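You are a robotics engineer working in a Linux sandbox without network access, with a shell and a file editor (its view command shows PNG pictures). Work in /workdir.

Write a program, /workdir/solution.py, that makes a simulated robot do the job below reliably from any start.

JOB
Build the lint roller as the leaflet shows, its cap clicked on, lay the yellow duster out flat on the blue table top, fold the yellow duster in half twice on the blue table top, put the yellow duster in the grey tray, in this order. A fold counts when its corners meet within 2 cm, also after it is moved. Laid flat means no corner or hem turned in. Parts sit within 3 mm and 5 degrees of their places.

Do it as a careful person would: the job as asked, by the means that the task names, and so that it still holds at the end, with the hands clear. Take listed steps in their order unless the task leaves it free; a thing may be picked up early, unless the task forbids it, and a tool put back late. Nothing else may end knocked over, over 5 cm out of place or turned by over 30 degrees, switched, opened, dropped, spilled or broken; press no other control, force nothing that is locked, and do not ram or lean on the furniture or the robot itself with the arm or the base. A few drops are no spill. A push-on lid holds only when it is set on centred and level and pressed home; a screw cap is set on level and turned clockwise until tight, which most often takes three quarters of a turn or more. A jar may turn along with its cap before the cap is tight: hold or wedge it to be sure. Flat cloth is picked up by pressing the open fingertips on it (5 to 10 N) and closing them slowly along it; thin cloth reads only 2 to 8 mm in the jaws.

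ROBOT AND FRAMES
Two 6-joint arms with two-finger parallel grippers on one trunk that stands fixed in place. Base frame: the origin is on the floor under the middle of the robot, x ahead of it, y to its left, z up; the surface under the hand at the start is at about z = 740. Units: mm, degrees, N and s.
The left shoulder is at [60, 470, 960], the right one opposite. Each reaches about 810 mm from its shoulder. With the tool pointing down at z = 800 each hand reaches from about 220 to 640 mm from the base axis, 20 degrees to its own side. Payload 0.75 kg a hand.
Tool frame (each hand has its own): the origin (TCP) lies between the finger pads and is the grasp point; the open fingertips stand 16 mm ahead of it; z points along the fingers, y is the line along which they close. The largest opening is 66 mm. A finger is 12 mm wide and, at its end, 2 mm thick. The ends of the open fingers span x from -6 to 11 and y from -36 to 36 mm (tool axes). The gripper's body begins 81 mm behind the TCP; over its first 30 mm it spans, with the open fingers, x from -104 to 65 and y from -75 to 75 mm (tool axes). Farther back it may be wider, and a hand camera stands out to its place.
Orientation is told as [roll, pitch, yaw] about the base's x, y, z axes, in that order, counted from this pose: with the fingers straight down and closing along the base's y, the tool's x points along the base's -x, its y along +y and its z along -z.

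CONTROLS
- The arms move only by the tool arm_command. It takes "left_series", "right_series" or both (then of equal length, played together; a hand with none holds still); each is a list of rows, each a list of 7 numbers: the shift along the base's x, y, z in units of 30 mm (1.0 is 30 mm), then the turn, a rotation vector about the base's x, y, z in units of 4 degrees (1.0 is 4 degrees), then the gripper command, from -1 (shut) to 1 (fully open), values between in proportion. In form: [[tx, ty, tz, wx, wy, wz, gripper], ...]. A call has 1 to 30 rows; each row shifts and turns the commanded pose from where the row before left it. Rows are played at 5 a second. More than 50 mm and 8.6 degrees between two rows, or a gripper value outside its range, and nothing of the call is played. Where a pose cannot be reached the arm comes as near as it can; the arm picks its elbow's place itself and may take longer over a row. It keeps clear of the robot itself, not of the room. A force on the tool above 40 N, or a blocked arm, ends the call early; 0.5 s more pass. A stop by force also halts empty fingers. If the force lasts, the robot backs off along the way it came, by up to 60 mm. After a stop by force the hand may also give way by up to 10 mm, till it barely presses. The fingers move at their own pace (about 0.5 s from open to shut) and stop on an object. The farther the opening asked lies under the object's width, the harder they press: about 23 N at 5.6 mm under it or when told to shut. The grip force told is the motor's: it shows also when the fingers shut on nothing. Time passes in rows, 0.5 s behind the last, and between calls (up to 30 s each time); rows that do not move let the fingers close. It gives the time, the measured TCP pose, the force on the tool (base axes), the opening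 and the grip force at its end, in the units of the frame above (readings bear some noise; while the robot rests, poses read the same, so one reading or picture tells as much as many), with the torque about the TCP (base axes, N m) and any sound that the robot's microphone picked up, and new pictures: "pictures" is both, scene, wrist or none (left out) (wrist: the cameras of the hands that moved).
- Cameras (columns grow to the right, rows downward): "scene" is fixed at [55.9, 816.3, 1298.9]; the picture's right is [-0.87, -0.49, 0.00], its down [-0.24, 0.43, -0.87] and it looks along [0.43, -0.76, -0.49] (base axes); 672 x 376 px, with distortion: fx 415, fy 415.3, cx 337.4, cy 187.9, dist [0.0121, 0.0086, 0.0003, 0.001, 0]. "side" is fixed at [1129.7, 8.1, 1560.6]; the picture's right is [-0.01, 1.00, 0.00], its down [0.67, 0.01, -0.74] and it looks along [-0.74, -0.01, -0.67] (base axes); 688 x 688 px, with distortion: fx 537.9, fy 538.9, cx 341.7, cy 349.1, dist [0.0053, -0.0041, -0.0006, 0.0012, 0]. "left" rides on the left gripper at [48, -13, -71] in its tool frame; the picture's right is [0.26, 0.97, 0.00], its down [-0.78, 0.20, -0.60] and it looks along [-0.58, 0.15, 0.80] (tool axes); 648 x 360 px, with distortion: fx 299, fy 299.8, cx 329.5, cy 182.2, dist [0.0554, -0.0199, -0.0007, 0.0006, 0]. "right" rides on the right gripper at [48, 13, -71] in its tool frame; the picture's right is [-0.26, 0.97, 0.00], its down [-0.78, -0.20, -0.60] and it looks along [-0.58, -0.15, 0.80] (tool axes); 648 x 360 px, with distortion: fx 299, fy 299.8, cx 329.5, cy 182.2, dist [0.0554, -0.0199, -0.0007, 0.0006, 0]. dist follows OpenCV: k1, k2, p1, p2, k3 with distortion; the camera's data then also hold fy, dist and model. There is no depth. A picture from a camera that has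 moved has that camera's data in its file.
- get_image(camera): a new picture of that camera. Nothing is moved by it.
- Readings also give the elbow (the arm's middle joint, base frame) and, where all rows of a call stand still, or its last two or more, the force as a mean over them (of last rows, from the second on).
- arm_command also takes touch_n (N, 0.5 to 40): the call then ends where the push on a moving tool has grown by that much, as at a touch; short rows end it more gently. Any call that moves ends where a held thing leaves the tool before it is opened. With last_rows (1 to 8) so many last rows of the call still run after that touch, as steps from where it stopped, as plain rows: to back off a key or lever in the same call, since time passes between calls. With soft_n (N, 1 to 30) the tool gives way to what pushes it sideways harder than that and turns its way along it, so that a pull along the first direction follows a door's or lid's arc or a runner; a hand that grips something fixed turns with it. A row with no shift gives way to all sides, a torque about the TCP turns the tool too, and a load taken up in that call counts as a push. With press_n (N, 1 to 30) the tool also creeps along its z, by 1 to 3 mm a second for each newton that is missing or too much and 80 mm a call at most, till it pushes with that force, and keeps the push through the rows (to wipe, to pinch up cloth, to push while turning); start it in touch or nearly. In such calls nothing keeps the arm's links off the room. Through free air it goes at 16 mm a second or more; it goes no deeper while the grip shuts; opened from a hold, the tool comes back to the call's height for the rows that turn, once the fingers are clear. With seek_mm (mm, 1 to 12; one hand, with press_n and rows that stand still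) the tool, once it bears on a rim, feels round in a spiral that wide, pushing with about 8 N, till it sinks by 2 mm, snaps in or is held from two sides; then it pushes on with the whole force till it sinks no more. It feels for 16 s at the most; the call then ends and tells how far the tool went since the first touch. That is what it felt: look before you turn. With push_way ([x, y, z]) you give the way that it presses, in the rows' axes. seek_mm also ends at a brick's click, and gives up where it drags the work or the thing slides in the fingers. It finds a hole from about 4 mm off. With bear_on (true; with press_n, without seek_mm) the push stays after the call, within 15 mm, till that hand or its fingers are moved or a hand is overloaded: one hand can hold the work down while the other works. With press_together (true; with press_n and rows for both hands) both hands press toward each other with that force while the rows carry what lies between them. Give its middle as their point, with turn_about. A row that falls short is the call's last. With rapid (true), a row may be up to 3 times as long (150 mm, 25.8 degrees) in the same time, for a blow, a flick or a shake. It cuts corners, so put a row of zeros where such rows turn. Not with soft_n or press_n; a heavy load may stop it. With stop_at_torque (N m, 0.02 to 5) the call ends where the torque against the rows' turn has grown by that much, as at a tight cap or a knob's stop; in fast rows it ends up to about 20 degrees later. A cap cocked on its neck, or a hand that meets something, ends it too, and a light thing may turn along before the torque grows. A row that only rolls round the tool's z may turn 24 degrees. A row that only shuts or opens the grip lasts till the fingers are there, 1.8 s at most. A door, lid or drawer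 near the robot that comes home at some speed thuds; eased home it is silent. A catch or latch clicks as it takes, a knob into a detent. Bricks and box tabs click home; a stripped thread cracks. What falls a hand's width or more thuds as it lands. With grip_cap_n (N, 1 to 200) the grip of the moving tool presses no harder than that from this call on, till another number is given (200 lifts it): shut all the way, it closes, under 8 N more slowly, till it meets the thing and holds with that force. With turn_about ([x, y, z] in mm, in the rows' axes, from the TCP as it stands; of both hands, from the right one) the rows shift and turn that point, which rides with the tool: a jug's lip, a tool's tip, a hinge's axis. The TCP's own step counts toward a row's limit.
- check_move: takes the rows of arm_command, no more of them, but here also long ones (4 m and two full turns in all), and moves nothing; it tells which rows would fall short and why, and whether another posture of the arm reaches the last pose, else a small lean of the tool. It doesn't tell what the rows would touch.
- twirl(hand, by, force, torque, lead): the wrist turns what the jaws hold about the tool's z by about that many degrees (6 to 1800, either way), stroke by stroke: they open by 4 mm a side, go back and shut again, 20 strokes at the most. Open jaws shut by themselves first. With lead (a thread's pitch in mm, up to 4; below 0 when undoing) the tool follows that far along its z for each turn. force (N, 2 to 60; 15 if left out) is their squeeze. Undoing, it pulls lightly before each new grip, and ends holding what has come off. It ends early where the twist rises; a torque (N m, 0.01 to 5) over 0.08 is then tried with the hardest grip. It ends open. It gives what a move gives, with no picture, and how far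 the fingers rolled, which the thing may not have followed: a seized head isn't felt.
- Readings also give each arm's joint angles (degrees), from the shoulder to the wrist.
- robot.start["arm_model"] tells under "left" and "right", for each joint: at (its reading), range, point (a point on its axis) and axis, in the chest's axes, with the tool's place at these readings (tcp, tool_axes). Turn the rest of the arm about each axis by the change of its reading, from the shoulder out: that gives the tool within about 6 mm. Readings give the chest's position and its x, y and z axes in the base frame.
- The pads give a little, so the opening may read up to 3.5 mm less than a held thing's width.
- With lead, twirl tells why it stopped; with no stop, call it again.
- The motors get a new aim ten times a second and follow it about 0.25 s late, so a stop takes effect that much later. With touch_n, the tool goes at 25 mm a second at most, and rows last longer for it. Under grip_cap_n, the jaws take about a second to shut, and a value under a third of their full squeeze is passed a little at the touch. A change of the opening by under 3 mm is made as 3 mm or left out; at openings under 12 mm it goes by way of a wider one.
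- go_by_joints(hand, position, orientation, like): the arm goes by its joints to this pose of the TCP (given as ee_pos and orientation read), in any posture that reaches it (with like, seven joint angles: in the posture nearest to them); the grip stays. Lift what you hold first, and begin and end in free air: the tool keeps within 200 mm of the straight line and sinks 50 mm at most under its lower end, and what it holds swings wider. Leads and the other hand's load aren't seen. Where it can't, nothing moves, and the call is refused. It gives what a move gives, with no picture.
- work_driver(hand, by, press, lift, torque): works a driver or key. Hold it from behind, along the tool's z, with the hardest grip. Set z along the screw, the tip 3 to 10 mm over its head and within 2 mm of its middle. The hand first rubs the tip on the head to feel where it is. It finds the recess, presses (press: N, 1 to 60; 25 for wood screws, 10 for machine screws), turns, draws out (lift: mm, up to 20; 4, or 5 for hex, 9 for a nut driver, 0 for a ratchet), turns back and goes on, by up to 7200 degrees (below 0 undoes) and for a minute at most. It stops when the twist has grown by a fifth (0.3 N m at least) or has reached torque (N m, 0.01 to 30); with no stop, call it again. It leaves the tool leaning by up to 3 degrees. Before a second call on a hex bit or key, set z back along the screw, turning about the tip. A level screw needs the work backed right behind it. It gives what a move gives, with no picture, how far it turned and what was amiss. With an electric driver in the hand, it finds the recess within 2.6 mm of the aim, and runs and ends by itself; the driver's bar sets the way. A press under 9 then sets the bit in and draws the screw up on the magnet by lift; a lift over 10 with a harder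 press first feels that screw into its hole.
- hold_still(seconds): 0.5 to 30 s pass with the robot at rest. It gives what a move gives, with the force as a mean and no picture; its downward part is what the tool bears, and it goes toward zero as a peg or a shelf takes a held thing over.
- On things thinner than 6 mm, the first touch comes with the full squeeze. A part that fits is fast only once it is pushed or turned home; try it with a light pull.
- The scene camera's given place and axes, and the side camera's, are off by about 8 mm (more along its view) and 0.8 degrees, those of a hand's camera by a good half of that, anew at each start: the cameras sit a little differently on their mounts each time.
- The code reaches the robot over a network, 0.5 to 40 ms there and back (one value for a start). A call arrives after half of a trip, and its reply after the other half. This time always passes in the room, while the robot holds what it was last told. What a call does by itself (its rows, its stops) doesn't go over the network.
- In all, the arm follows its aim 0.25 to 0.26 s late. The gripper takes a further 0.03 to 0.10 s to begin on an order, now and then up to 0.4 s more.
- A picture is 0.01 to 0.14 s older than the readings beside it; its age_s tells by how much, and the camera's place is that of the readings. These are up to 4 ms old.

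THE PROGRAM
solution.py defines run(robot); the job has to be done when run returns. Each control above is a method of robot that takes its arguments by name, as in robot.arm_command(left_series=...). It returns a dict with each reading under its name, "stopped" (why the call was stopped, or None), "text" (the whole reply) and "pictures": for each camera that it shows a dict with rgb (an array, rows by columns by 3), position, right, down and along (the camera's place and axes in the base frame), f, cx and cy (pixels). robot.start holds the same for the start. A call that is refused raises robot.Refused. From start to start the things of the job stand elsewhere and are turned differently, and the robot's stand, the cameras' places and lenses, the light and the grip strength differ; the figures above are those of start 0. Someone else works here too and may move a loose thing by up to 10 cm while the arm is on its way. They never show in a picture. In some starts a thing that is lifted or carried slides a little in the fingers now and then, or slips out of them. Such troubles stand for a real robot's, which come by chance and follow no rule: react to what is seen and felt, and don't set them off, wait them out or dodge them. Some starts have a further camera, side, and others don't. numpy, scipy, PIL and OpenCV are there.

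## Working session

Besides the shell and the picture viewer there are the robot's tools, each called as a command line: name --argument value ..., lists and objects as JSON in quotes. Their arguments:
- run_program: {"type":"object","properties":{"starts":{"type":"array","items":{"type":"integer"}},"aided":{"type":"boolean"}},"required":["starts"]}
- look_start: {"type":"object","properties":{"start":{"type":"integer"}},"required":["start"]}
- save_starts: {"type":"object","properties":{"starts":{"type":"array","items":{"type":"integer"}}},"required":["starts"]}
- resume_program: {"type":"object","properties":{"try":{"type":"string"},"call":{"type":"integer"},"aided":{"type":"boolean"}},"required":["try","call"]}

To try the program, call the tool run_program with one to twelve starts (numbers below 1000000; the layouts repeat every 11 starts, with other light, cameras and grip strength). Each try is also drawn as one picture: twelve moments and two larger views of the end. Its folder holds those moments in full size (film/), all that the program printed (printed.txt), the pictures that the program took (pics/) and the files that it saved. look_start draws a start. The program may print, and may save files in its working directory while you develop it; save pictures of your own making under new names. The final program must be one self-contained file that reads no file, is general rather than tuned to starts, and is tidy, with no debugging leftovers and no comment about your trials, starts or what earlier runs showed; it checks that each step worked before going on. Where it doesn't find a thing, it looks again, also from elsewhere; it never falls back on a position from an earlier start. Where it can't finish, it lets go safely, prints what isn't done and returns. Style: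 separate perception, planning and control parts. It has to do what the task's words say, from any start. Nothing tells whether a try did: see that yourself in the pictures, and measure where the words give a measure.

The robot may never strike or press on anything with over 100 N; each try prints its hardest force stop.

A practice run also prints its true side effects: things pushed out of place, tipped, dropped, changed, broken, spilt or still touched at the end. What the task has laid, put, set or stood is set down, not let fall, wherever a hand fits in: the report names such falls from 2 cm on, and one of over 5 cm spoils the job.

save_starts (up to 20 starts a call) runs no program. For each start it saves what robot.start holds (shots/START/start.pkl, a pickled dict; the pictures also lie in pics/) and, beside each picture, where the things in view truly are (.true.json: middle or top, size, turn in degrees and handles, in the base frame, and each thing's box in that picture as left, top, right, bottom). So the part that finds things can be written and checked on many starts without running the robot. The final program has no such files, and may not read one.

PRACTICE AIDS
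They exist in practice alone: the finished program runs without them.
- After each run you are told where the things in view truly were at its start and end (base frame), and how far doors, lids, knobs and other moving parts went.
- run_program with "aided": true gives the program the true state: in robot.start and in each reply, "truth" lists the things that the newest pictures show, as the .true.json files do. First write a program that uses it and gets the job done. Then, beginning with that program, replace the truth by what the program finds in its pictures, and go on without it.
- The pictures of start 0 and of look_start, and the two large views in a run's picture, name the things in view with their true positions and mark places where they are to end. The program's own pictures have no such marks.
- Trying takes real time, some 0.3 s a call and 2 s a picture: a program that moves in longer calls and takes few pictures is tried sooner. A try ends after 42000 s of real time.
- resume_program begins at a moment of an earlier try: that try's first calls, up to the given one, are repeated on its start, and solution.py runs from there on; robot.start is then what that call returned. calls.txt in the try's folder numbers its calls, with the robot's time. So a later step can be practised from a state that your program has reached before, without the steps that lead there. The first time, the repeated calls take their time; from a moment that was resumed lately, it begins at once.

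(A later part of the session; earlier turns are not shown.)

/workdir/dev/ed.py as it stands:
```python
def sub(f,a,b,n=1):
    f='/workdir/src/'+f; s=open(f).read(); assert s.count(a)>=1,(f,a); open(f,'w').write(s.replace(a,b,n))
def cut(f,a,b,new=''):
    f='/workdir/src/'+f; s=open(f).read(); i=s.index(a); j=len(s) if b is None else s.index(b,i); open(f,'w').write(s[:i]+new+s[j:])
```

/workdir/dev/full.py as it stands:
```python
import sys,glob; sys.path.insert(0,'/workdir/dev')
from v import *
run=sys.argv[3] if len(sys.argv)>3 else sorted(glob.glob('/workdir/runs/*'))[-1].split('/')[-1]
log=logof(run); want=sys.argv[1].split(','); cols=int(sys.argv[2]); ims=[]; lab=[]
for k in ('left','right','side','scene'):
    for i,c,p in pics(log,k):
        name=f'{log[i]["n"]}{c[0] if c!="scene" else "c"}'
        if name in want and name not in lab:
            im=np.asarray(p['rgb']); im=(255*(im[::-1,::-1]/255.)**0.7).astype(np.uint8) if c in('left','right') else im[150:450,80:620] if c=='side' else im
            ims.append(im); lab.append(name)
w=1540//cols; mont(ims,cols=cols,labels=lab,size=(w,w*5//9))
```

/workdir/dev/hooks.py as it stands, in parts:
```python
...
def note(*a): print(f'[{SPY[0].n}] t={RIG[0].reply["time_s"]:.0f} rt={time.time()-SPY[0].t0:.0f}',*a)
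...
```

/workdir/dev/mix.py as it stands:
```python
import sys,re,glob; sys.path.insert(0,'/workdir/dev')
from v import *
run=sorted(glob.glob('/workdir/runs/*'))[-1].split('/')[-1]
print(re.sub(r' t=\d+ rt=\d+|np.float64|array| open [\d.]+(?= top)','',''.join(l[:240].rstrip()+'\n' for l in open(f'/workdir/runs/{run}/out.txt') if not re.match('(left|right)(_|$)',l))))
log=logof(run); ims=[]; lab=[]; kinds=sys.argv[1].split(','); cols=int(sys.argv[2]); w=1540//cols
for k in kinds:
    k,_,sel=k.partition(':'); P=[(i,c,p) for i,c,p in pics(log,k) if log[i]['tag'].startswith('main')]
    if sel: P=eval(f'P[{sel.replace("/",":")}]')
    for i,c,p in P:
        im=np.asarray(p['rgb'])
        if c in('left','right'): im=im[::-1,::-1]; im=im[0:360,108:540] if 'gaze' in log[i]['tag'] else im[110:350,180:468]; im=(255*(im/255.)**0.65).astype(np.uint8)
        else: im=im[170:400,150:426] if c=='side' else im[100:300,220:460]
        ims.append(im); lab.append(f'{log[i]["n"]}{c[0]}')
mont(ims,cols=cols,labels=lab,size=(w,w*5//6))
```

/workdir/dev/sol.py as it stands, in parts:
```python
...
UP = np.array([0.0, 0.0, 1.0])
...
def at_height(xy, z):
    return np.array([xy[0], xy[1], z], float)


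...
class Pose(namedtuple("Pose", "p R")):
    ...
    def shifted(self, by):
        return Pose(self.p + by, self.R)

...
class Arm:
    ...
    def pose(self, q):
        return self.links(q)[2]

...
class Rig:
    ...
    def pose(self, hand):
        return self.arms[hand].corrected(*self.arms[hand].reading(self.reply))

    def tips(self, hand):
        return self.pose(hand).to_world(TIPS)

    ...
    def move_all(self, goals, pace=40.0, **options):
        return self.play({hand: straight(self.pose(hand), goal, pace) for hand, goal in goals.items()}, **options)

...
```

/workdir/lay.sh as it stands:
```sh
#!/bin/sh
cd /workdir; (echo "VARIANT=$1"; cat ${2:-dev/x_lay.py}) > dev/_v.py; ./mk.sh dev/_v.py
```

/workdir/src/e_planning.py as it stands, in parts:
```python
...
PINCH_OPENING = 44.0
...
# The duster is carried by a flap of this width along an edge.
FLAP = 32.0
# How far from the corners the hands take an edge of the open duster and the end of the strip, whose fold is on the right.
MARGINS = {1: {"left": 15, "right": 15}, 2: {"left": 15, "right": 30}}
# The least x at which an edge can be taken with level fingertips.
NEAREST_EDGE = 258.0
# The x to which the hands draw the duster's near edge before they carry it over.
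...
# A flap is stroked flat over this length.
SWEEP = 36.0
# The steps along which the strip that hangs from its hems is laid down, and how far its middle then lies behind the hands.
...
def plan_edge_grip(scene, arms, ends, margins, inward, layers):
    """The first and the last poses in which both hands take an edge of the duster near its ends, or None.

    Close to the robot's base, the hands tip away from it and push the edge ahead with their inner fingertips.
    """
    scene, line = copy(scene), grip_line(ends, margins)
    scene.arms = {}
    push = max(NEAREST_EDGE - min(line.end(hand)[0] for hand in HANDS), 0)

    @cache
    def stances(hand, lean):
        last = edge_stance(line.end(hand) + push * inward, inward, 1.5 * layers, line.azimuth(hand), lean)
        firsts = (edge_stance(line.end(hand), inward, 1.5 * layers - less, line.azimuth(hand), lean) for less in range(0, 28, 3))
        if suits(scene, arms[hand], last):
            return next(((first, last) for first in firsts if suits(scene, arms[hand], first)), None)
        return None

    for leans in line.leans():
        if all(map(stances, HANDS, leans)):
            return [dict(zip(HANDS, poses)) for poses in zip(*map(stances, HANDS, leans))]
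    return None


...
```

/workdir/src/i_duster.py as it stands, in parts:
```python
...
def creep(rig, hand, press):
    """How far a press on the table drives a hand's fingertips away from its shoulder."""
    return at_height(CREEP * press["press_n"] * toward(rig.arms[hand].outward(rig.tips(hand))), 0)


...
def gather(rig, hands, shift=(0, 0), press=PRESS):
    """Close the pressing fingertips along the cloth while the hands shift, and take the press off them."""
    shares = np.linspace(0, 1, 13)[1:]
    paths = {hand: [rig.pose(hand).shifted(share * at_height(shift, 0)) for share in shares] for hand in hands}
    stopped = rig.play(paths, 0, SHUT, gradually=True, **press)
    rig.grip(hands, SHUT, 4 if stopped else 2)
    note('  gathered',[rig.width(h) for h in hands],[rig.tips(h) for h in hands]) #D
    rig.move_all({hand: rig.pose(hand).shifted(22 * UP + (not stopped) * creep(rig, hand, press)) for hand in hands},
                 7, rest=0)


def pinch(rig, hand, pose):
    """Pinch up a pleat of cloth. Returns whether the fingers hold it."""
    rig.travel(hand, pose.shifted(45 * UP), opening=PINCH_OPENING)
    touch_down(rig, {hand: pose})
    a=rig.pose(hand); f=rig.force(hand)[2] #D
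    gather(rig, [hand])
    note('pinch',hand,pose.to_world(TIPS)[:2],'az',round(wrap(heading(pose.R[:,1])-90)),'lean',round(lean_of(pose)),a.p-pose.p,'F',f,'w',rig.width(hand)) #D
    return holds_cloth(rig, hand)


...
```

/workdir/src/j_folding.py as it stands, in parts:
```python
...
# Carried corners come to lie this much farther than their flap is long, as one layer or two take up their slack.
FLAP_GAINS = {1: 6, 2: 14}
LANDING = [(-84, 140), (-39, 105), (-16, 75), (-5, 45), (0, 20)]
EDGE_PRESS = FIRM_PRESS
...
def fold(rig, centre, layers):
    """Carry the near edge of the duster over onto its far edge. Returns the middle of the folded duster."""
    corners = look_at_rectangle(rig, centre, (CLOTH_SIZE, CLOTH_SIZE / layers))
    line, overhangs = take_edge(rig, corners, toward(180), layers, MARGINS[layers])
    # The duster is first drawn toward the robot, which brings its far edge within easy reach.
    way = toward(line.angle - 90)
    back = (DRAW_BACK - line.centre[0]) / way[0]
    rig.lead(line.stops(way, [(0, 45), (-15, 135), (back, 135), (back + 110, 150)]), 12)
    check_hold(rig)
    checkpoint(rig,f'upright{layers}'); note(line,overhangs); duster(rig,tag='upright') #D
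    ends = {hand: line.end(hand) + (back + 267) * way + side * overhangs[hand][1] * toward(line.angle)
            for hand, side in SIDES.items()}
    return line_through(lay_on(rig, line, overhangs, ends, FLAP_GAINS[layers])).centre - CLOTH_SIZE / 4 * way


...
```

View /workdir/view/m.png

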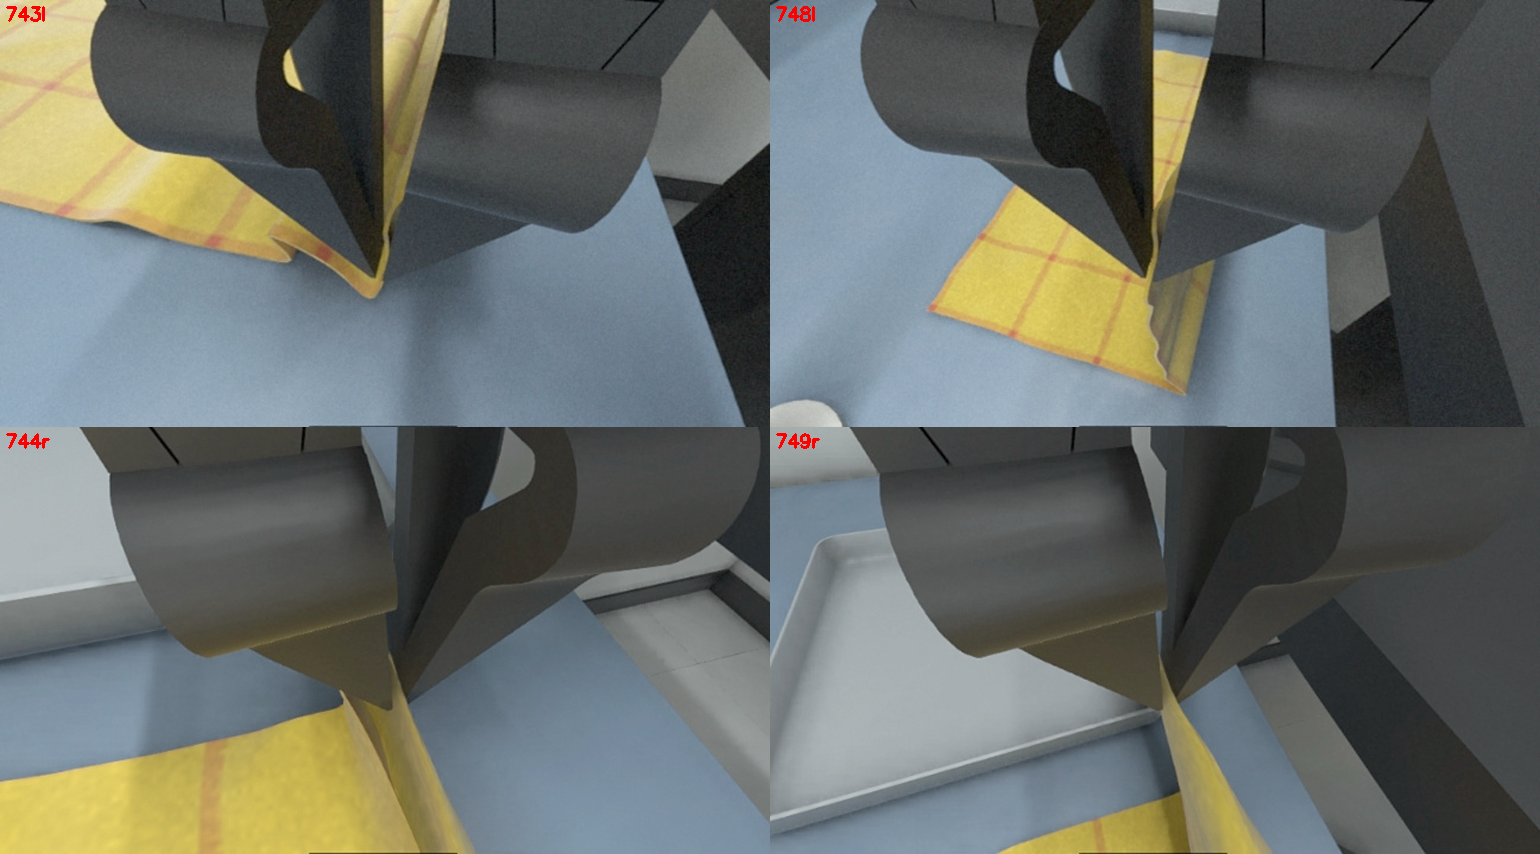

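```bash
cd /workdir && python3 - <<'EOF'
import sys; sys.path.insert(0,'dev')
from ed import *
I='i_duster.py'
cut(I,'    rig.move_all({hand: rig.pose(hand).shifted(22 * UP + (not stopped)','def pinch(','''    places = {hand: rig.tips(hand) for hand in hands}
    for _ in range(4):
        rig.move_all({hand: rig.pose(hand).shifted(at_height(places[hand] - rig.tips(hand), 6) + creep(rig, hand, press) / 4)
                      for hand in hands}, rest=0)
        note('   up',[rig.tips(h)-places[h] for h in hands]) #D


''')
EOF
./lay.sh "dict()" dev/x_n1.py
```

```text
built
```

resume_program --try "036_start58" --call 703 --aided true

```text
start 58: the program ran to its end; ended at 1296 s after 140 calls; force stops 1, the hardest at 40 N; side effects: none; picture: runs/070_start58/film.png
truly, at the start (base frame, mm): roller drum middle [322.0, 168.0, 784.0], turned -48.0 degrees; bearing ring middle [306.0, 338.0, 746.0], turned -147.0 degrees; fresh lint roll middle [402.0, 222.0, 790.0], turned 15.0 degrees; roller cover middle [610.0, 371.0, 802.0], turned -35.0 degrees; roller end cap middle [212.0, 192.0, 749.0], turned 137.0 degrees; yellow duster middle [517.0, -117.0, 762.0], its own corners [[605.0, -31.0, 768.0], [506.0, -91.0, 741.0], [398.0, -151.0, 741.0], [585.0, -128.0, 768.0]], 20% lying open; blue table top top [560.0, -45.0, 740.0], turned -90.0 degrees; tray top [390.0, -390.0, 744.0], turned -90.0 degrees; lint roller handle middle [490.0, 225.0, 849.0], turned -90.0 degrees
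truly, at the end (base frame, mm): roller cover middle [488.0, 224.0, 903.0], turned 15.0 degrees; yellow duster middle [433.0, -104.0, 744.0], its own corners [[268.0, -18.0, 747.0], [608.0, -47.0, 745.0], [607.0, -27.0, 744.0], [264.0, -59.0, 749.0]], 46% lying open; blue table top top [560.0, -45.0, 740.0], turned -90.0 degrees; tray top [390.0, -390.0, 744.0], turned -90.0 degrees; grey tray middle [390.0, -390.0, 755.0], turned -90.0 degrees; lint roller handle middle [489.0, 225.0, 849.0], turned -90.0 degrees
```

```bash
cd /workdir && python3 dev/mix.py left:7/,right:9/,side:9/ 8
```

```text
[711] RECT (350.0, 350.0) sides [349.4 351.5 353.7 357.1] faults [2.4 4.6] [[582, 126, 746], [574, -223, 743], [222, -223, 741], [229, 133, 741]] top 749.0
[711] GAPS [349. 352. 353. 356. 496. 501.]
[713]   corner left [229.6 132.3] [227.  128.3]
[715]   corner right [ 220.3 -224.7] [ 216.3 -227.1]
[725] pinned [238.3 111.  745.1] [[582, 126, 746], [574, -223, 743], [222, -221, 742], [229, 131, 742]] top 749.0
[737] level left 2.1:-49:7 1.7:-16:7 1.4:38:5 1.7:-15:4 1.8:-29:4 2.1:-31:4 1.9:-29:3 2.0:-35:3 1.7:-19:2 1.7:-20:2
[737] level right 1.8:-36:6 1.3:34:5 1.7:-16:3 1.8:-34:3 1.9:-13:3 1.9:-38:3 2.1:-37:3 2.0:-41:3 2.2:-47:3 1.9:-34:3
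[738]   corner left [268.3 127.8] [265.8 127.8]
[739]   corner right [ 257.5 -227.7] [ 254.  -228.2]
[739]   overhangs {'left': ([34.2, 14.5]), 'right': ([36. , 16.8])} span 325
[740] pressed [277.8 112.9 741.9] [[582, 126, 745], [574, -223, 743], [261, -226, 741], [268, 133, 741]] top 756.0
[742]   gathered [2.3, 2.6] [([287.9, 117.5, 742.1]), ([ 281. , -222. ,  741.2])]
[743]    up [([0.1, 1. , 0.2]), ([ 0.6, -1.7,  0.9])]
[744]    up [([-1.1,  2.7,  1.4]), ([0.8, 0.1, 5.5])]
[745]    up [([-0.1,  1.5,  4.9]), ([0.9, 0.4, 9.9])]
[746]    up [([ 1. , -0.4,  8.5]), ([-0.3, -0.8, 15.2])]
[749] shut [289.2 117.  751. ] [[582, 126, 745], [574, -223, 743], [287, -228, 756], [291, 128, 765]] top 774.0
[750] checkpoint upright1
[750] Line(centre=([285. , -52.9]), angle=(88.58366171208132), span=(325.03512043494766)) {'left': ([34.2, 14.5]), 'right': ([36. , 16.8])}
[751] upright [[461, 123, 745], [451, -225, 743], [299, -227, 886], [308, 125, 900]] top 909.0
[752]   far corner left [456.3 119.9] [463.2 117.2]
[753]   far corner right [ 454.4 -239. ] None
[755] landing [339.8 109.8 879.2] [ 328.4 -221.   878.7] [[461, 123, 745], [451, -225, 743], [334, -225, 878], [341, 120, 892]] top 900.0
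[756]   far corner left [463.2 117.2] [462.7 117.3]
[757]   far corner right [ 453.9 -239. ] None
[759] landing [380.6 105.5 844.6] [ 372.6 -219.6  844. ] [[461, 123, 745], [451, -225, 743], [378, -224, 843], [382, 116, 858]] top 866.0
[760]   far corner left [462.7 117.3] [461.7 117.3]
[761]   far corner right [ 452.9 -239. ] [ 444.6 -231.3]
[763] landing [405.8 109.5 814.7] [ 388.1 -216.9  815.4] [[461, 123, 745], [451, -225, 743], [393, -221, 815], [407, 121, 828]] top 837.0
[764]   far corner left [461.7 117.3] [461.7 116.8]
[765]   far corner right [ 444.6 -231.3] [ 444.1 -231.8]
[767] landing [414.4 108.3 785.2] [ 396.8 -215.3  785.5] [[461, 123, 745], [451, -225, 743], [402, -219, 785], [416, 119, 799]] top 807.0
[768]   far corner left [461.7 116.8] [461.7 117.3]
[769]   far corner right [ 444.1 -231.8] [ 444.1 -231.8]
[771] landing [420.2 108.4 760.8] [ 402.5 -216.8  759.6] [[461, 123, 746], [454, -222, 742], [408, -220, 759], [422, 119, 774]] top 783.0
[773] landed [420.6 108.4 760.5] [ 403.5 -215.7  759.5] [420.9 108.3] [ 402.9 -216.3] [[461, 123, 746], [455, -221, 742], [409, -220, 759], [422, 119, 774]] top 783.0
[782] checkpoint fold1
[782] [365.4 -55.1]
[783] =FOLD1 [[461, 123, 744], [453, -225, 743], [435, -225, 747], [419, 125, 753]] top 758.0
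[783] GAPS [ 18.  42. 348. 349. 350. 352.] rel [[19, 174, -3], [11, -174, -4], [-7, -174, 0], [-23, 176, 6]]
[790] RECT (350.0, 175.0) sides [158.8 354.5 162.5 363. ] faults [9.4 4.6] [[461, 123, 744], [453, -225, 743], [435, -225, 747], [419, 125, 753]] top 758.0
[790] GAPS [ 18.  42. 348. 349. 350. 352.]
[790] laying Line(centre=([405.2, -78.8]), angle=174, span=320.0) 0
[792]   corner left [459.  125.3] [460.4 120.7]
[794]   corner right [ 447.4 -229.1] [ 445.8 -233.5]
[808] level left -1.3:-59:4 -1.6:-39:4 -2.0:-38:4 -2.9:-30:1 -3.4:-20:2 -4.3:31:2 -4.1:2:1
[808] level right -1.3:-38:6 -1.9:-21:4 -2.4:-32:4 -2.6:9:3 -2.7:10:3 -2.7:12:3 -2.7:12:3
[809]   corner left [460.4 120.7] [461.3 117.7]
[810]   corner right [ 445.8 -233.5] [ 446.3 -233. ]
[810]   overhangs {'left': ([33.1, 12. ]), 'right': ([31.1, 17.2])} span 322
[811] pressed [449.8 106.1 742.5] [[462, 122, 742], [453, -224, 741], [435, -224, 743], [419, 123, 747]] top 757.0
[813]   gathered [8.6, 8.6] [([433.5, 108.2, 744.4]), ([ 418.1, -217. ,  741.8])]
[814]    up [([-4.7, -0.3,  2.1]), ([-4.7, -0.9,  0.5])]
[815]    up [([-3.8, -0.5,  1.8]), ([-4.3, -0.5,  0.1])]
[816]    up [([-2.5, -1.7,  2. ]), ([-0.3, -1. ,  0.7])]
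[817]    up [([0.2, 0.4, 4.7]), ([-0.1,  0.2,  3.7])]
[820] shut [434.2 108.7 749.1] [[437, 121, 744], [426, -221, 756], [424, -227, 758], [421, 125, 745]] top 773.0
[823] turned [[231, -225, 903], [563, -254, 921], [569, -257, 923], [229, -240, 905]] top 937.0
[828] laid [246.6 -65.5 768.3] [ 564.4 -100.8  751.2] [[243, -60, 762], [575, -95, 763], [581, -98, 767], [240, -73, 755]] top 780.0
  [830] main/turn_strip/sweep_off/move_all/play stop: stopped in row 11 (right hand): the force on the tool passed its limit at 40 N (the readings are from after the stop); the commanded pose is now the measured one | sound: None
[835] checkpoint turned
[835] [ 400. -128.]
[836] =TURNED [[268, -18, 747], [608, -47, 745], [607, -27, 744], [264, -59, 749]] top 764.0
[836] GAPS [ 20.  41. 339. 341. 344. 344.] rel [[-169, 20, 1], [171, -9, -1], [170, 11, -2], [-173, -21, 3]]
[843] RECT (350.0, 175.0) sides [354.2 142.4 347.3 168.2] faults [12.9 31.3] [[268, -18, 747], [608, -47, 745], [607, -27, 744], [264, -59, 749]] top 764.0
[843] GAPS [ 20.  41. 339. 341. 344. 344.]
[843] SETBACK the duster doesn't lie as it should
```

```bash
cd /workdir && python3 dev/full.py 774l,775r,778l,779r,783s,785r,787r,809l,810r 3
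```

```text
(no output)
```

View /workdir/view/m.png

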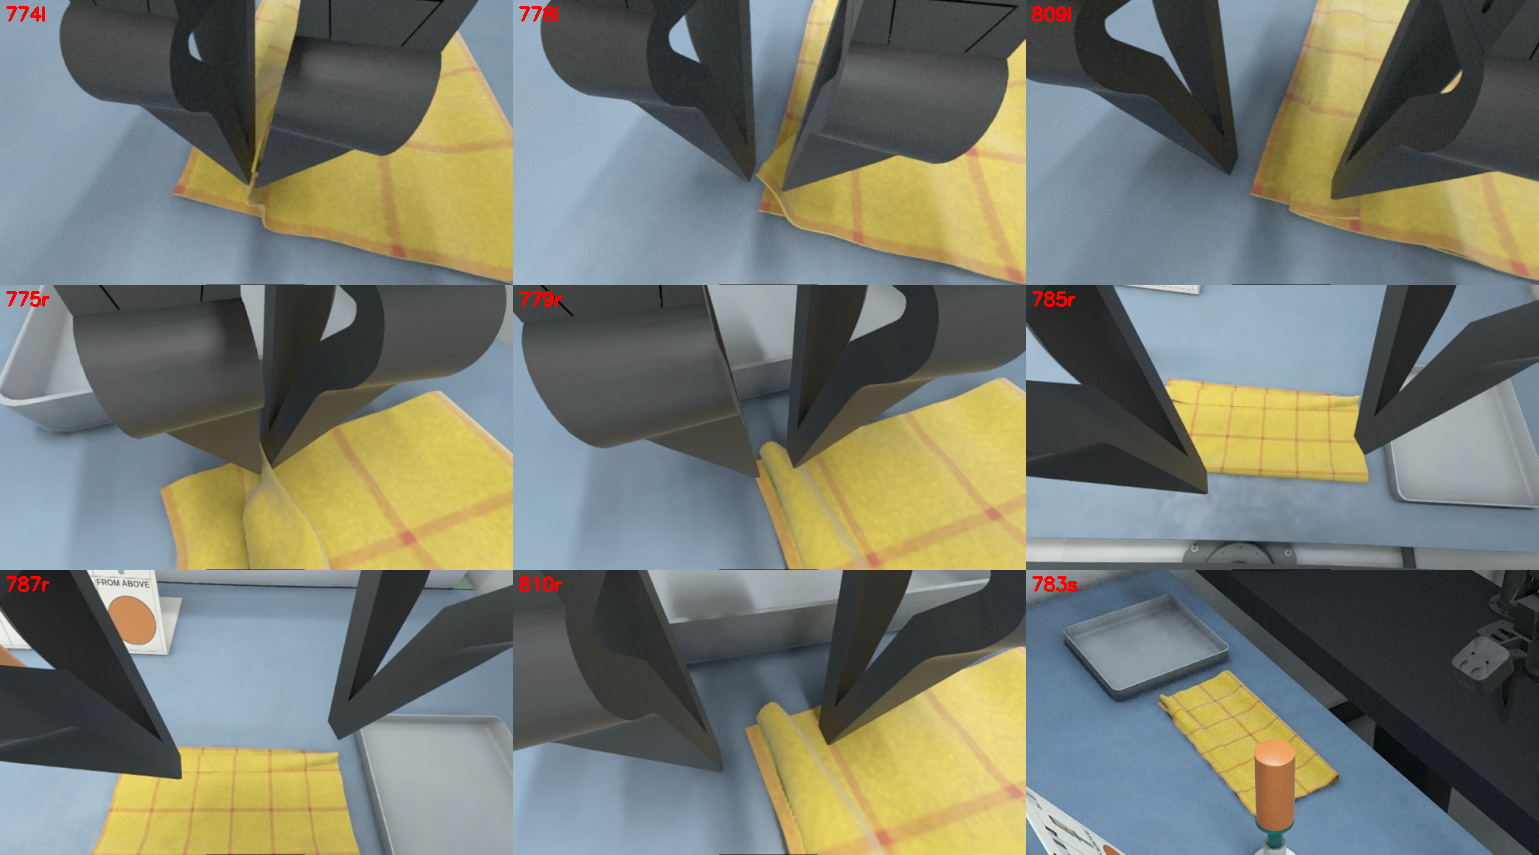

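```bash
cd /workdir && python3 - <<'EOF'
import sys; sys.path.insert(0,'dev')
from ed import *
J='j_folding.py'; E='e_planning.py'
sub(E,'''# The least x at which an edge can be taken with level fingertips.
NEAREST_EDGE = 258.0''','''# The least x at which a hand can close along x with level fingertips.
NEAREST_GRIP = 266.0''')
sub(E,'push = max(NEAREST_EDGE - min(','push = max(NEAREST_GRIP + PINCH_OPENING / 2 - FLAP - min(')
sub(E,'FLAP = 32.0','FLAP = 20.0'); sub(E,'SWEEP = 36.0','SWEEP = 45.0')
sub(J,'(-5, 45), (0, 20)]','(-5, 45), (0, 12)]'); sub(J,'{1: 6, 2: 14}','{1: 12, 2: 14}')
sub(J,'(back + 267) * way','(back + 299 - FLAP) * way')
EOF
./lay.sh "dict(steps='1')" dev/x_n1.py
```

```text
built
```

resume_program --try "036_start58" --call 703 --aided true

```text
start 58: the program ran to its end; ended at 1127 s after 46 calls; force stops 0; side effects: lr duster is still touched; picture: runs/071_start58/film.png
truly, at the start (base frame, mm): roller drum middle [322.0, 168.0, 784.0], turned -48.0 degrees; bearing ring middle [306.0, 338.0, 746.0], turned -147.0 degrees; fresh lint roll middle [402.0, 222.0, 790.0], turned 15.0 degrees; roller cover middle [610.0, 371.0, 802.0], turned -35.0 degrees; roller end cap middle [212.0, 192.0, 749.0], turned 137.0 degrees; yellow duster middle [517.0, -117.0, 762.0], its own corners [[605.0, -31.0, 768.0], [506.0, -91.0, 741.0], [398.0, -151.0, 741.0], [585.0, -128.0, 768.0]], 20% lying open; blue table top top [560.0, -45.0, 740.0], turned -90.0 degrees; tray top [390.0, -390.0, 744.0], turned -90.0 degrees; lint roller handle middle [490.0, 225.0, 849.0], turned -90.0 degrees
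truly, at the end (base frame, mm): roller cover middle [488.0, 224.0, 903.0], turned 15.0 degrees; yellow duster middle [413.0, -43.0, 743.0], its own corners [[588.0, 126.0, 745.0], [573.0, -223.0, 743.0], [241.0, -204.0, 741.0], [298.0, 123.0, 759.0]], 88% lying open; blue table top top [560.0, -45.0, 740.0], turned -90.0 degrees; tray top [390.0, -390.0, 744.0], turned -90.0 degrees; grey tray middle [390.0, -390.0, 755.0], turned -90.0 degrees; lint roller handle middle [489.0, 225.0, 849.0], turned -90.0 degrees
```

```bash
cd /workdir && python3 dev/mix.py left:2/3,left:-2/,side:-1/,right:5/6,right:-2/ 4 | grep -vE 'up \[|far corner|landing'
```

```text
[711] RECT (350.0, 350.0) sides [349.2 351.7 355.1 357.1] faults [2.6 4.2] [[582, 126, 746], [574, -223, 743], [222, -223, 741], [229, 133, 741]] top 749.0
[711] GAPS [349. 352. 353. 356. 496. 501.]
[713]   corner left [229.2 132.1] [226.6 128.6]
[715]   corner right [ 220.5 -224.9] [ 216.  -227.3]
[725] pinned [227.5 112.5 746.5] [[582, 126, 746], [574, -223, 743], [222, -223, 741], [229, 131, 742]] top 749.0
[737] level left 2.1:-56:6 1.6:2:6 1.7:-22:6 1.5:28:4 1.7:-14:3 1.7:-25:3 1.7:-10:3 1.7:-19:3 1.6:-7:3 1.6:-10:3
[737] level right 2.0:-28:6 1.8:-3:6 2.0:-31:5 1.5:33:4 1.8:-16:3 1.8:-27:3 2.0:-39:3 1.9:-28:3 2.0:-27:2 1.9:-32:2
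[738]   corner left [278.2 127.9] [278.1 126.4]
[739]   corner right [ 267.5 -228.1] [ 268.6 -227.6]
[739]   overhangs {'left': ([20.8, 13.7]), 'right': ([17.7, 13.8])} span 326
[740] pressed [276.7 112.4 741.7] [[582, 126, 746], [574, -223, 743], [276, -225, 741], [280, 131, 743]] top 760.0
[742]   gathered [3.6, 0.0] [([293.3, 114.1, 742.6]), ([ 273.9, -223.4,  741.2])]
  [744] main/fold/take_edge/gather/move_all/play stop: stopped in row 1 (right hand): the held thing left the tool; the commanded pose is now the measured one | sound: None
[749] shut [295.6 111.8 750.3] [[588, 126, 745], [573, -223, 743], [241, -204, 741], [298, 123, 759]] top 759.0
[749] LOST [1.0, 0.0]
[749] SETBACK the duster has slipped out of the fingers
```

View /workdir/view/m.png

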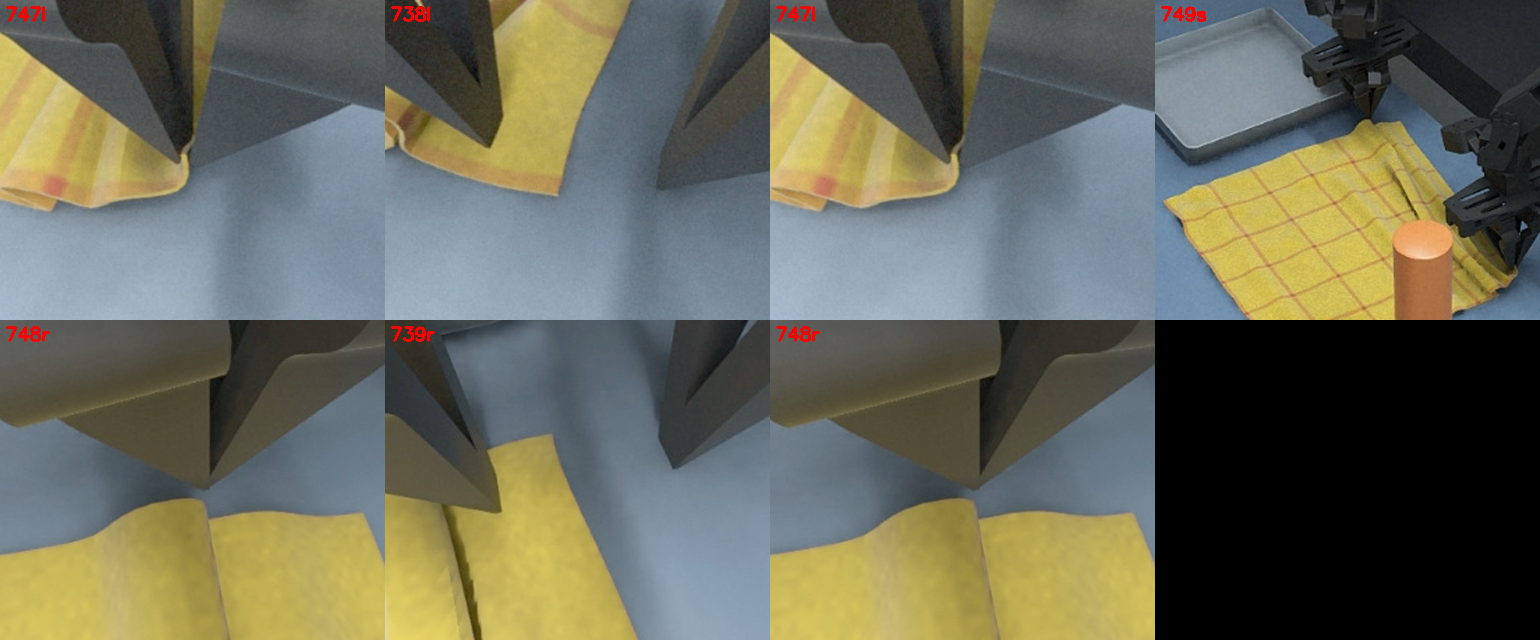

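```bash
cd /workdir; wc -l src/*; cat src/j_folding.py
```

```text
   243 src/a_geometry.py
   389 src/b_vision.py
   110 src/c_scene.py
   123 src/d_cloth.py
   514 src/e_planning.py
   113 src/f_control.py
    74 src/g_survey.py
   323 src/h_roller.py
   324 src/i_duster.py
   219 src/j_folding.py
  2432 total


# ======================================================================================
# The job: folding the duster and putting it away
# ======================================================================================

# Carried corners come to lie this much farther than their flap is long, as one layer or two take up their slack.
FLAP_GAINS = {1: 12, 2: 14}
LANDING = [(-84, 140), (-39, 105), (-16, 75), (-5, 45), (0, 12)]
EDGE_PRESS = FIRM_PRESS


def look_at_rectangle(rig, centre, size, z=CLOTH_Z):
    """The corners of the duster, which has to lie near a place as a rectangle of a given length and width."""
    aheads = (-130, 0, 130) if size[0] > 200 else (-70, 70)
    cloth = look_over(rig, "right", [centre + [ahead, 0] for ahead in aheads], 15, z)
    corners = cloth.corners()
    errors = np.sort(sides_of(corners))[::-1] - np.repeat(size, 2)
    c=duster(rig,tag=f'RECT {size} sides {sides_of(corners)} faults {np.array(rim_faults(cloth,corners))}'); note('GAPS',np.sort(norm(c[:,None,:2]-c[None,:,:2])[np.triu_indices(4,1)]).round()) #D
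    if errors.max() > 22 or errors.min() < -18:
        raise Setback("the duster doesn't lie as it should")
    return corners


def see_corner(rig, hand, guess, ways, **options):
    """Where a hand's camera shows a corner of the duster whose sides run two given ways."""
    corner = find_corner(rig.look(hand, **options), guess, ways)
    note('  corner',hand,guess,corner) #D
    if corner is None:
        raise Setback("a corner of the duster doesn't show")
    return corner


def take_edge(rig, corners, facing, layers, margins):
    """Take the side of the duster that faces a given way at both its corners, with a flap between each hand's fingers.

    Returns the line between the hands, and for each hand the flap's length and the corner's distance to the side.
    """
    inward = unit(side_along(corners, -facing))
    ends = end_of(corners, -inward)
    ways = {hand: (inward, unit(line_through(ends).centre - ends[hand])) for hand in HANDS}

    def plan():
        poses = plan_edge_grip(rig.scene, rig.arms, ends, margins, inward, layers)
        if poses is None:
            raise Setback("there is no room to take the duster's edge")
        return poses

    for hand in HANDS:
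        rig.travel(hand, backed_off(plan()[0][hand], 42), opening=PINCH_OPENING)
        ends[hand] = see_corner(rig, hand, ends[hand], ways[hand])
    firsts, lasts = plan()
    places = touch_down(rig, firsts, 10)
    pushes = {hand: at_height(lasts[hand].to_world(TIPS) - firsts[hand].to_world(TIPS), 0) for hand in HANDS}
    if norm(pushes["left"]) > 0.5:
        duster(rig,tag=f'pinned {rig.tips("left")}') #D
        rig.move_all({hand: tips_at(rig.tips(hand) + pushes[hand], lasts[hand].R) for hand in HANDS}, 4, **PRESS)
    level(rig, {hand: places[hand] + pushes[hand] for hand in HANDS})
    overhangs = {}
    for hand in HANDS:
        corner = see_corner(rig, hand, ends[hand] + pushes[hand][:2], ways[hand], **FIRM_PRESS)
        overhangs[hand] = np.array(ways[hand]) @ (rig.tips(hand)[:2] + PINCH_OPENING / 2 * inward - corner)
    span = line_between(rig).span
    note('  overhangs',overhangs,'span %.0f'%span); duster(rig,tag=f'pressed {rig.tips("left")}') #D
    gather(rig, HANDS, PINCH_OPENING / 2 * inward, EDGE_PRESS)
    [rig.look(h) for h in HANDS]; duster(rig,tag=f'shut {rig.tips("left")}') #D
    check_hold(rig)
    return line_between(rig)._replace(span=span), overhangs


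def lay_on(rig, line, overhangs, ends, gain):
    """Bring the carried edge down on the far edge, whose ends are roughly known, and let go. Returns them as seen."""
    way, seen = toward(line.angle - 90), set()
    for step in LANDING:
        for hand, side in SIDES.items() if rig.tips("left")[2] > TABLE_Z + 30 else ():
            corner = find_corner(rig.look(hand), ends[hand], (-way, -side * toward(line.angle)))
            note('  far corner',hand,ends[hand],corner) #D
            if corner is not None:
                ends.update({other: ends[other] + corner - ends[hand] for other in {hand} | (set(HANDS) - seen)})
                seen.add(hand)
        goal = landing_line(ends, overhangs, line.span, gain)
        rig.lead(goal.stops(toward(goal.angle - 90), [step]), 8, rest=0)
        duster(rig,tag=f'landing {rig.tips("left")} {rig.tips("right")}') #D
    rig.lead(goal.stops(toward(goal.angle - 90), LANDING[-1:]), 8, rest=0)
    duster(rig,tag=f'landed {rig.tips("left")} {rig.tips("right")} {goal.end("left")} {goal.end("right")}') #D
    check_hold(rig)
    [rig.look(h) for h in HANDS] #D
    sweep_off(rig, HANDS, way)
    park(rig)
    if "left" not in seen:
        raise Setback("the duster's far corners don't show")
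    return ends


def fold(rig, centre, layers):
    """Carry the near edge of the duster over onto its far edge. Returns the middle of the folded duster."""
    corners = look_at_rectangle(rig, centre, (CLOTH_SIZE, CLOTH_SIZE / layers))
    line, overhangs = take_edge(rig, corners, toward(180), layers, MARGINS[layers])
    # The duster is first drawn toward the robot, which brings its far edge within easy reach.
    way = toward(line.angle - 90)
    back = (DRAW_BACK - line.centre[0]) / way[0]
    rig.lead(line.stops(way, [(0, 45), (-15, 135), (back, 135), (back + 110, 150)]), 12)
    check_hold(rig)
    checkpoint(rig,f'upright{layers}'); note(line,overhangs); duster(rig,tag='upright') #D
    ends = {hand: line.end(hand) + (back + 299 - FLAP) * way + side * overhangs[hand][1] * toward(line.angle)
            for hand, side in SIDES.items()}
    return line_through(lay_on(rig, line, overhangs, ends, FLAP_GAINS[layers])).centre - CLOTH_SIZE / 4 * way


def turn_strip(rig, centre):
    """Lift the once folded duster by its hems and lay it down pointing away from the robot. Returns its middle."""
    corners = look_at_rectangle(rig, centre, (CLOTH_SIZE, CLOTH_SIZE / 2))
    laying = plan_laying(rig.scene, rig.arms)
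    note('laying',laying,round(LAST[0])) #D
    if laying is None:
        raise Setback("there is no room to turn the duster")
    line, _ = take_edge(rig, corners, toward(0), 2, MARGINS[1])
    laid, way, (back, height) = laying._replace(span=line.span), toward(laying.angle - 90), RAMP[0]
    rig.lead(line.stops(toward(line.angle - 90), [(0, 45), (-40, 125), (-60, height)]), 12)
    check_hold(rig)
    line = line_between(rig)._replace(span=line.span)
    rig.lead(swing(line, laid._replace(centre=laid.centre + back * way), height), 20, rest=3)
    duster(rig,tag='turned') #D
    rig.lead(laid.stops(way, RAMP[1:], laying_leans(rig.arms, laid)), 10, rest=0)
    rig.lead(laid.stops(way, RAMP[-1:], laying_leans(rig.arms, laid)), 8, rest=0)
    [rig.look(h) for h in HANDS]; duster(rig,tag=f'laid {rig.tips("left")} {rig.tips("right")}') #D
    check_hold(rig)
    sweep_off(rig, HANDS, way)
    park(rig)
    return laid.centre - STRIP_TRAIL * way


def sweep_off(rig, hands, way):
    """Let go of standing flaps, and stroke them flat along a way."""
    rig.grip(hands, 14, 3, gradually=True)
    rig.move_all({hand: rig.pose(hand).shifted(at_height(SWEEP * way, 0)) for hand in hands}, 4)
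    [rig.look(h) for h in hands] #D
    rig.move_all({hand: rig.pose(hand).shifted(at_height(10 * way, 60)) for hand in hands}, 8)


def put_in_tray(rig, centre):
    """Take the folded duster by the fold that faces the tray, and draw it in over the tray's wall."""
    locate_tray(rig)
    tray = rig.scene.tray
    way = -tray.R[:2, 1]
    for _ in range(4):
        corners = look_at_rectangle(rig, centre, (CLOTH_SIZE / 2,) * 2, CLOTH_Z + 6)
        inward = unit(side_along(corners, -way))
        pose = edge_stance(corners[np.argsort(corners @ inward)[:2]].mean(0), inward, 7, heading(inward) - 90, 0)
        if not suits(rig.scene, rig.arms["right"], pose):
            raise Setback("there is no room to take the folded duster")
        rig.travel("right", pose.shifted(50 * UP), opening=PINCH_OPENING)
        touch_down(rig, {"right": pose}, 16)
        rig.look('right',**PRESS) #D
        gather(rig, ["right"], PINCH_OPENING / 2 * inward)
        rig.look('right'); gaps(rig,f'scooped {rig.width("right")}') #D
        if 2.5 < rig.width("right") < 9:
            break
        sweep_off(rig, ["right"], -inward)
    else:
        raise Setback("the folded duster can't be picked up")
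    first, last = rig.tips("right")[:2], tray.p[:2] + (CLOTH_SIZE / 4 - FLAP + 5) * way
    rig.lead({"right": [stop(*place, TABLE_Z + height, heading(way) + 90) for place, height in (
        (first + 15 * way, 35), (first + 45 * way, 58), (last - 110 * way, 58), (last - 60 * way, 45), (last, 26))]}, 10)
    check_hold(rig, ["right"])
    gaps(rig,'in') #D
    sweep_off(rig, ["right"], way)
    corners = look_at_rectangle(rig, tray.p[:2], (CLOTH_SIZE / 2,) * 2, TRAY_FLOOR + 8)
    note('INTRAY',corners-tray.p[:2]) #D
    if not rig.scene.in_tray(corners, 0):
        raise Setback("the duster doesn't lie within the tray")


# ======================================================================================
# The job as a whole
# ======================================================================================

STEPS = ("build the lint roller", "lay the duster out flat", "fold the duster twice", "put the duster in the tray")


def do_job(rig):
    """Does the job, and yields from time to time how many of its steps stand done."""
    survey(rig)
    checkpoint(rig,'survey') #D
    build_roller(rig)
    for _ in range(8):
        yield 1
        try:
            budget() #D
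            locate_tray(rig)
            centre = Spreading(rig).run()
            checkpoint(rig,'flat'); note(centre) #D
            yield 2
            centre = fold(rig, centre, 1)
            checkpoint(rig,'fold1'); note(centre) #D
            centre = turn_strip(rig, centre)
            checkpoint(rig,'turned'); note(centre) #D
            centre = fold(rig, centre, 2)
            checkpoint(rig,'fold2'); note(centre) #D
            yield 3
            put_in_tray(rig, centre)
            yield 4
            return
        except Setback as setback:
            print(f"Spreading the duster anew: {setback}.")
            clear_hands(rig)
    raise Failure("the duster keeps going astray")


def run(robot):
    rig, done = Rig(robot), 0
    try:
        for done in do_job(rig):
            continue
    except (Failure, Setback, robot.Refused) as reason:
        print(f"Giving up: {reason}. Not done: {'; '.join(STEPS[done:])}.")
    if rig.held[BUILDER] is not None:
        let_go(rig)
    clear_hands(rig)
```

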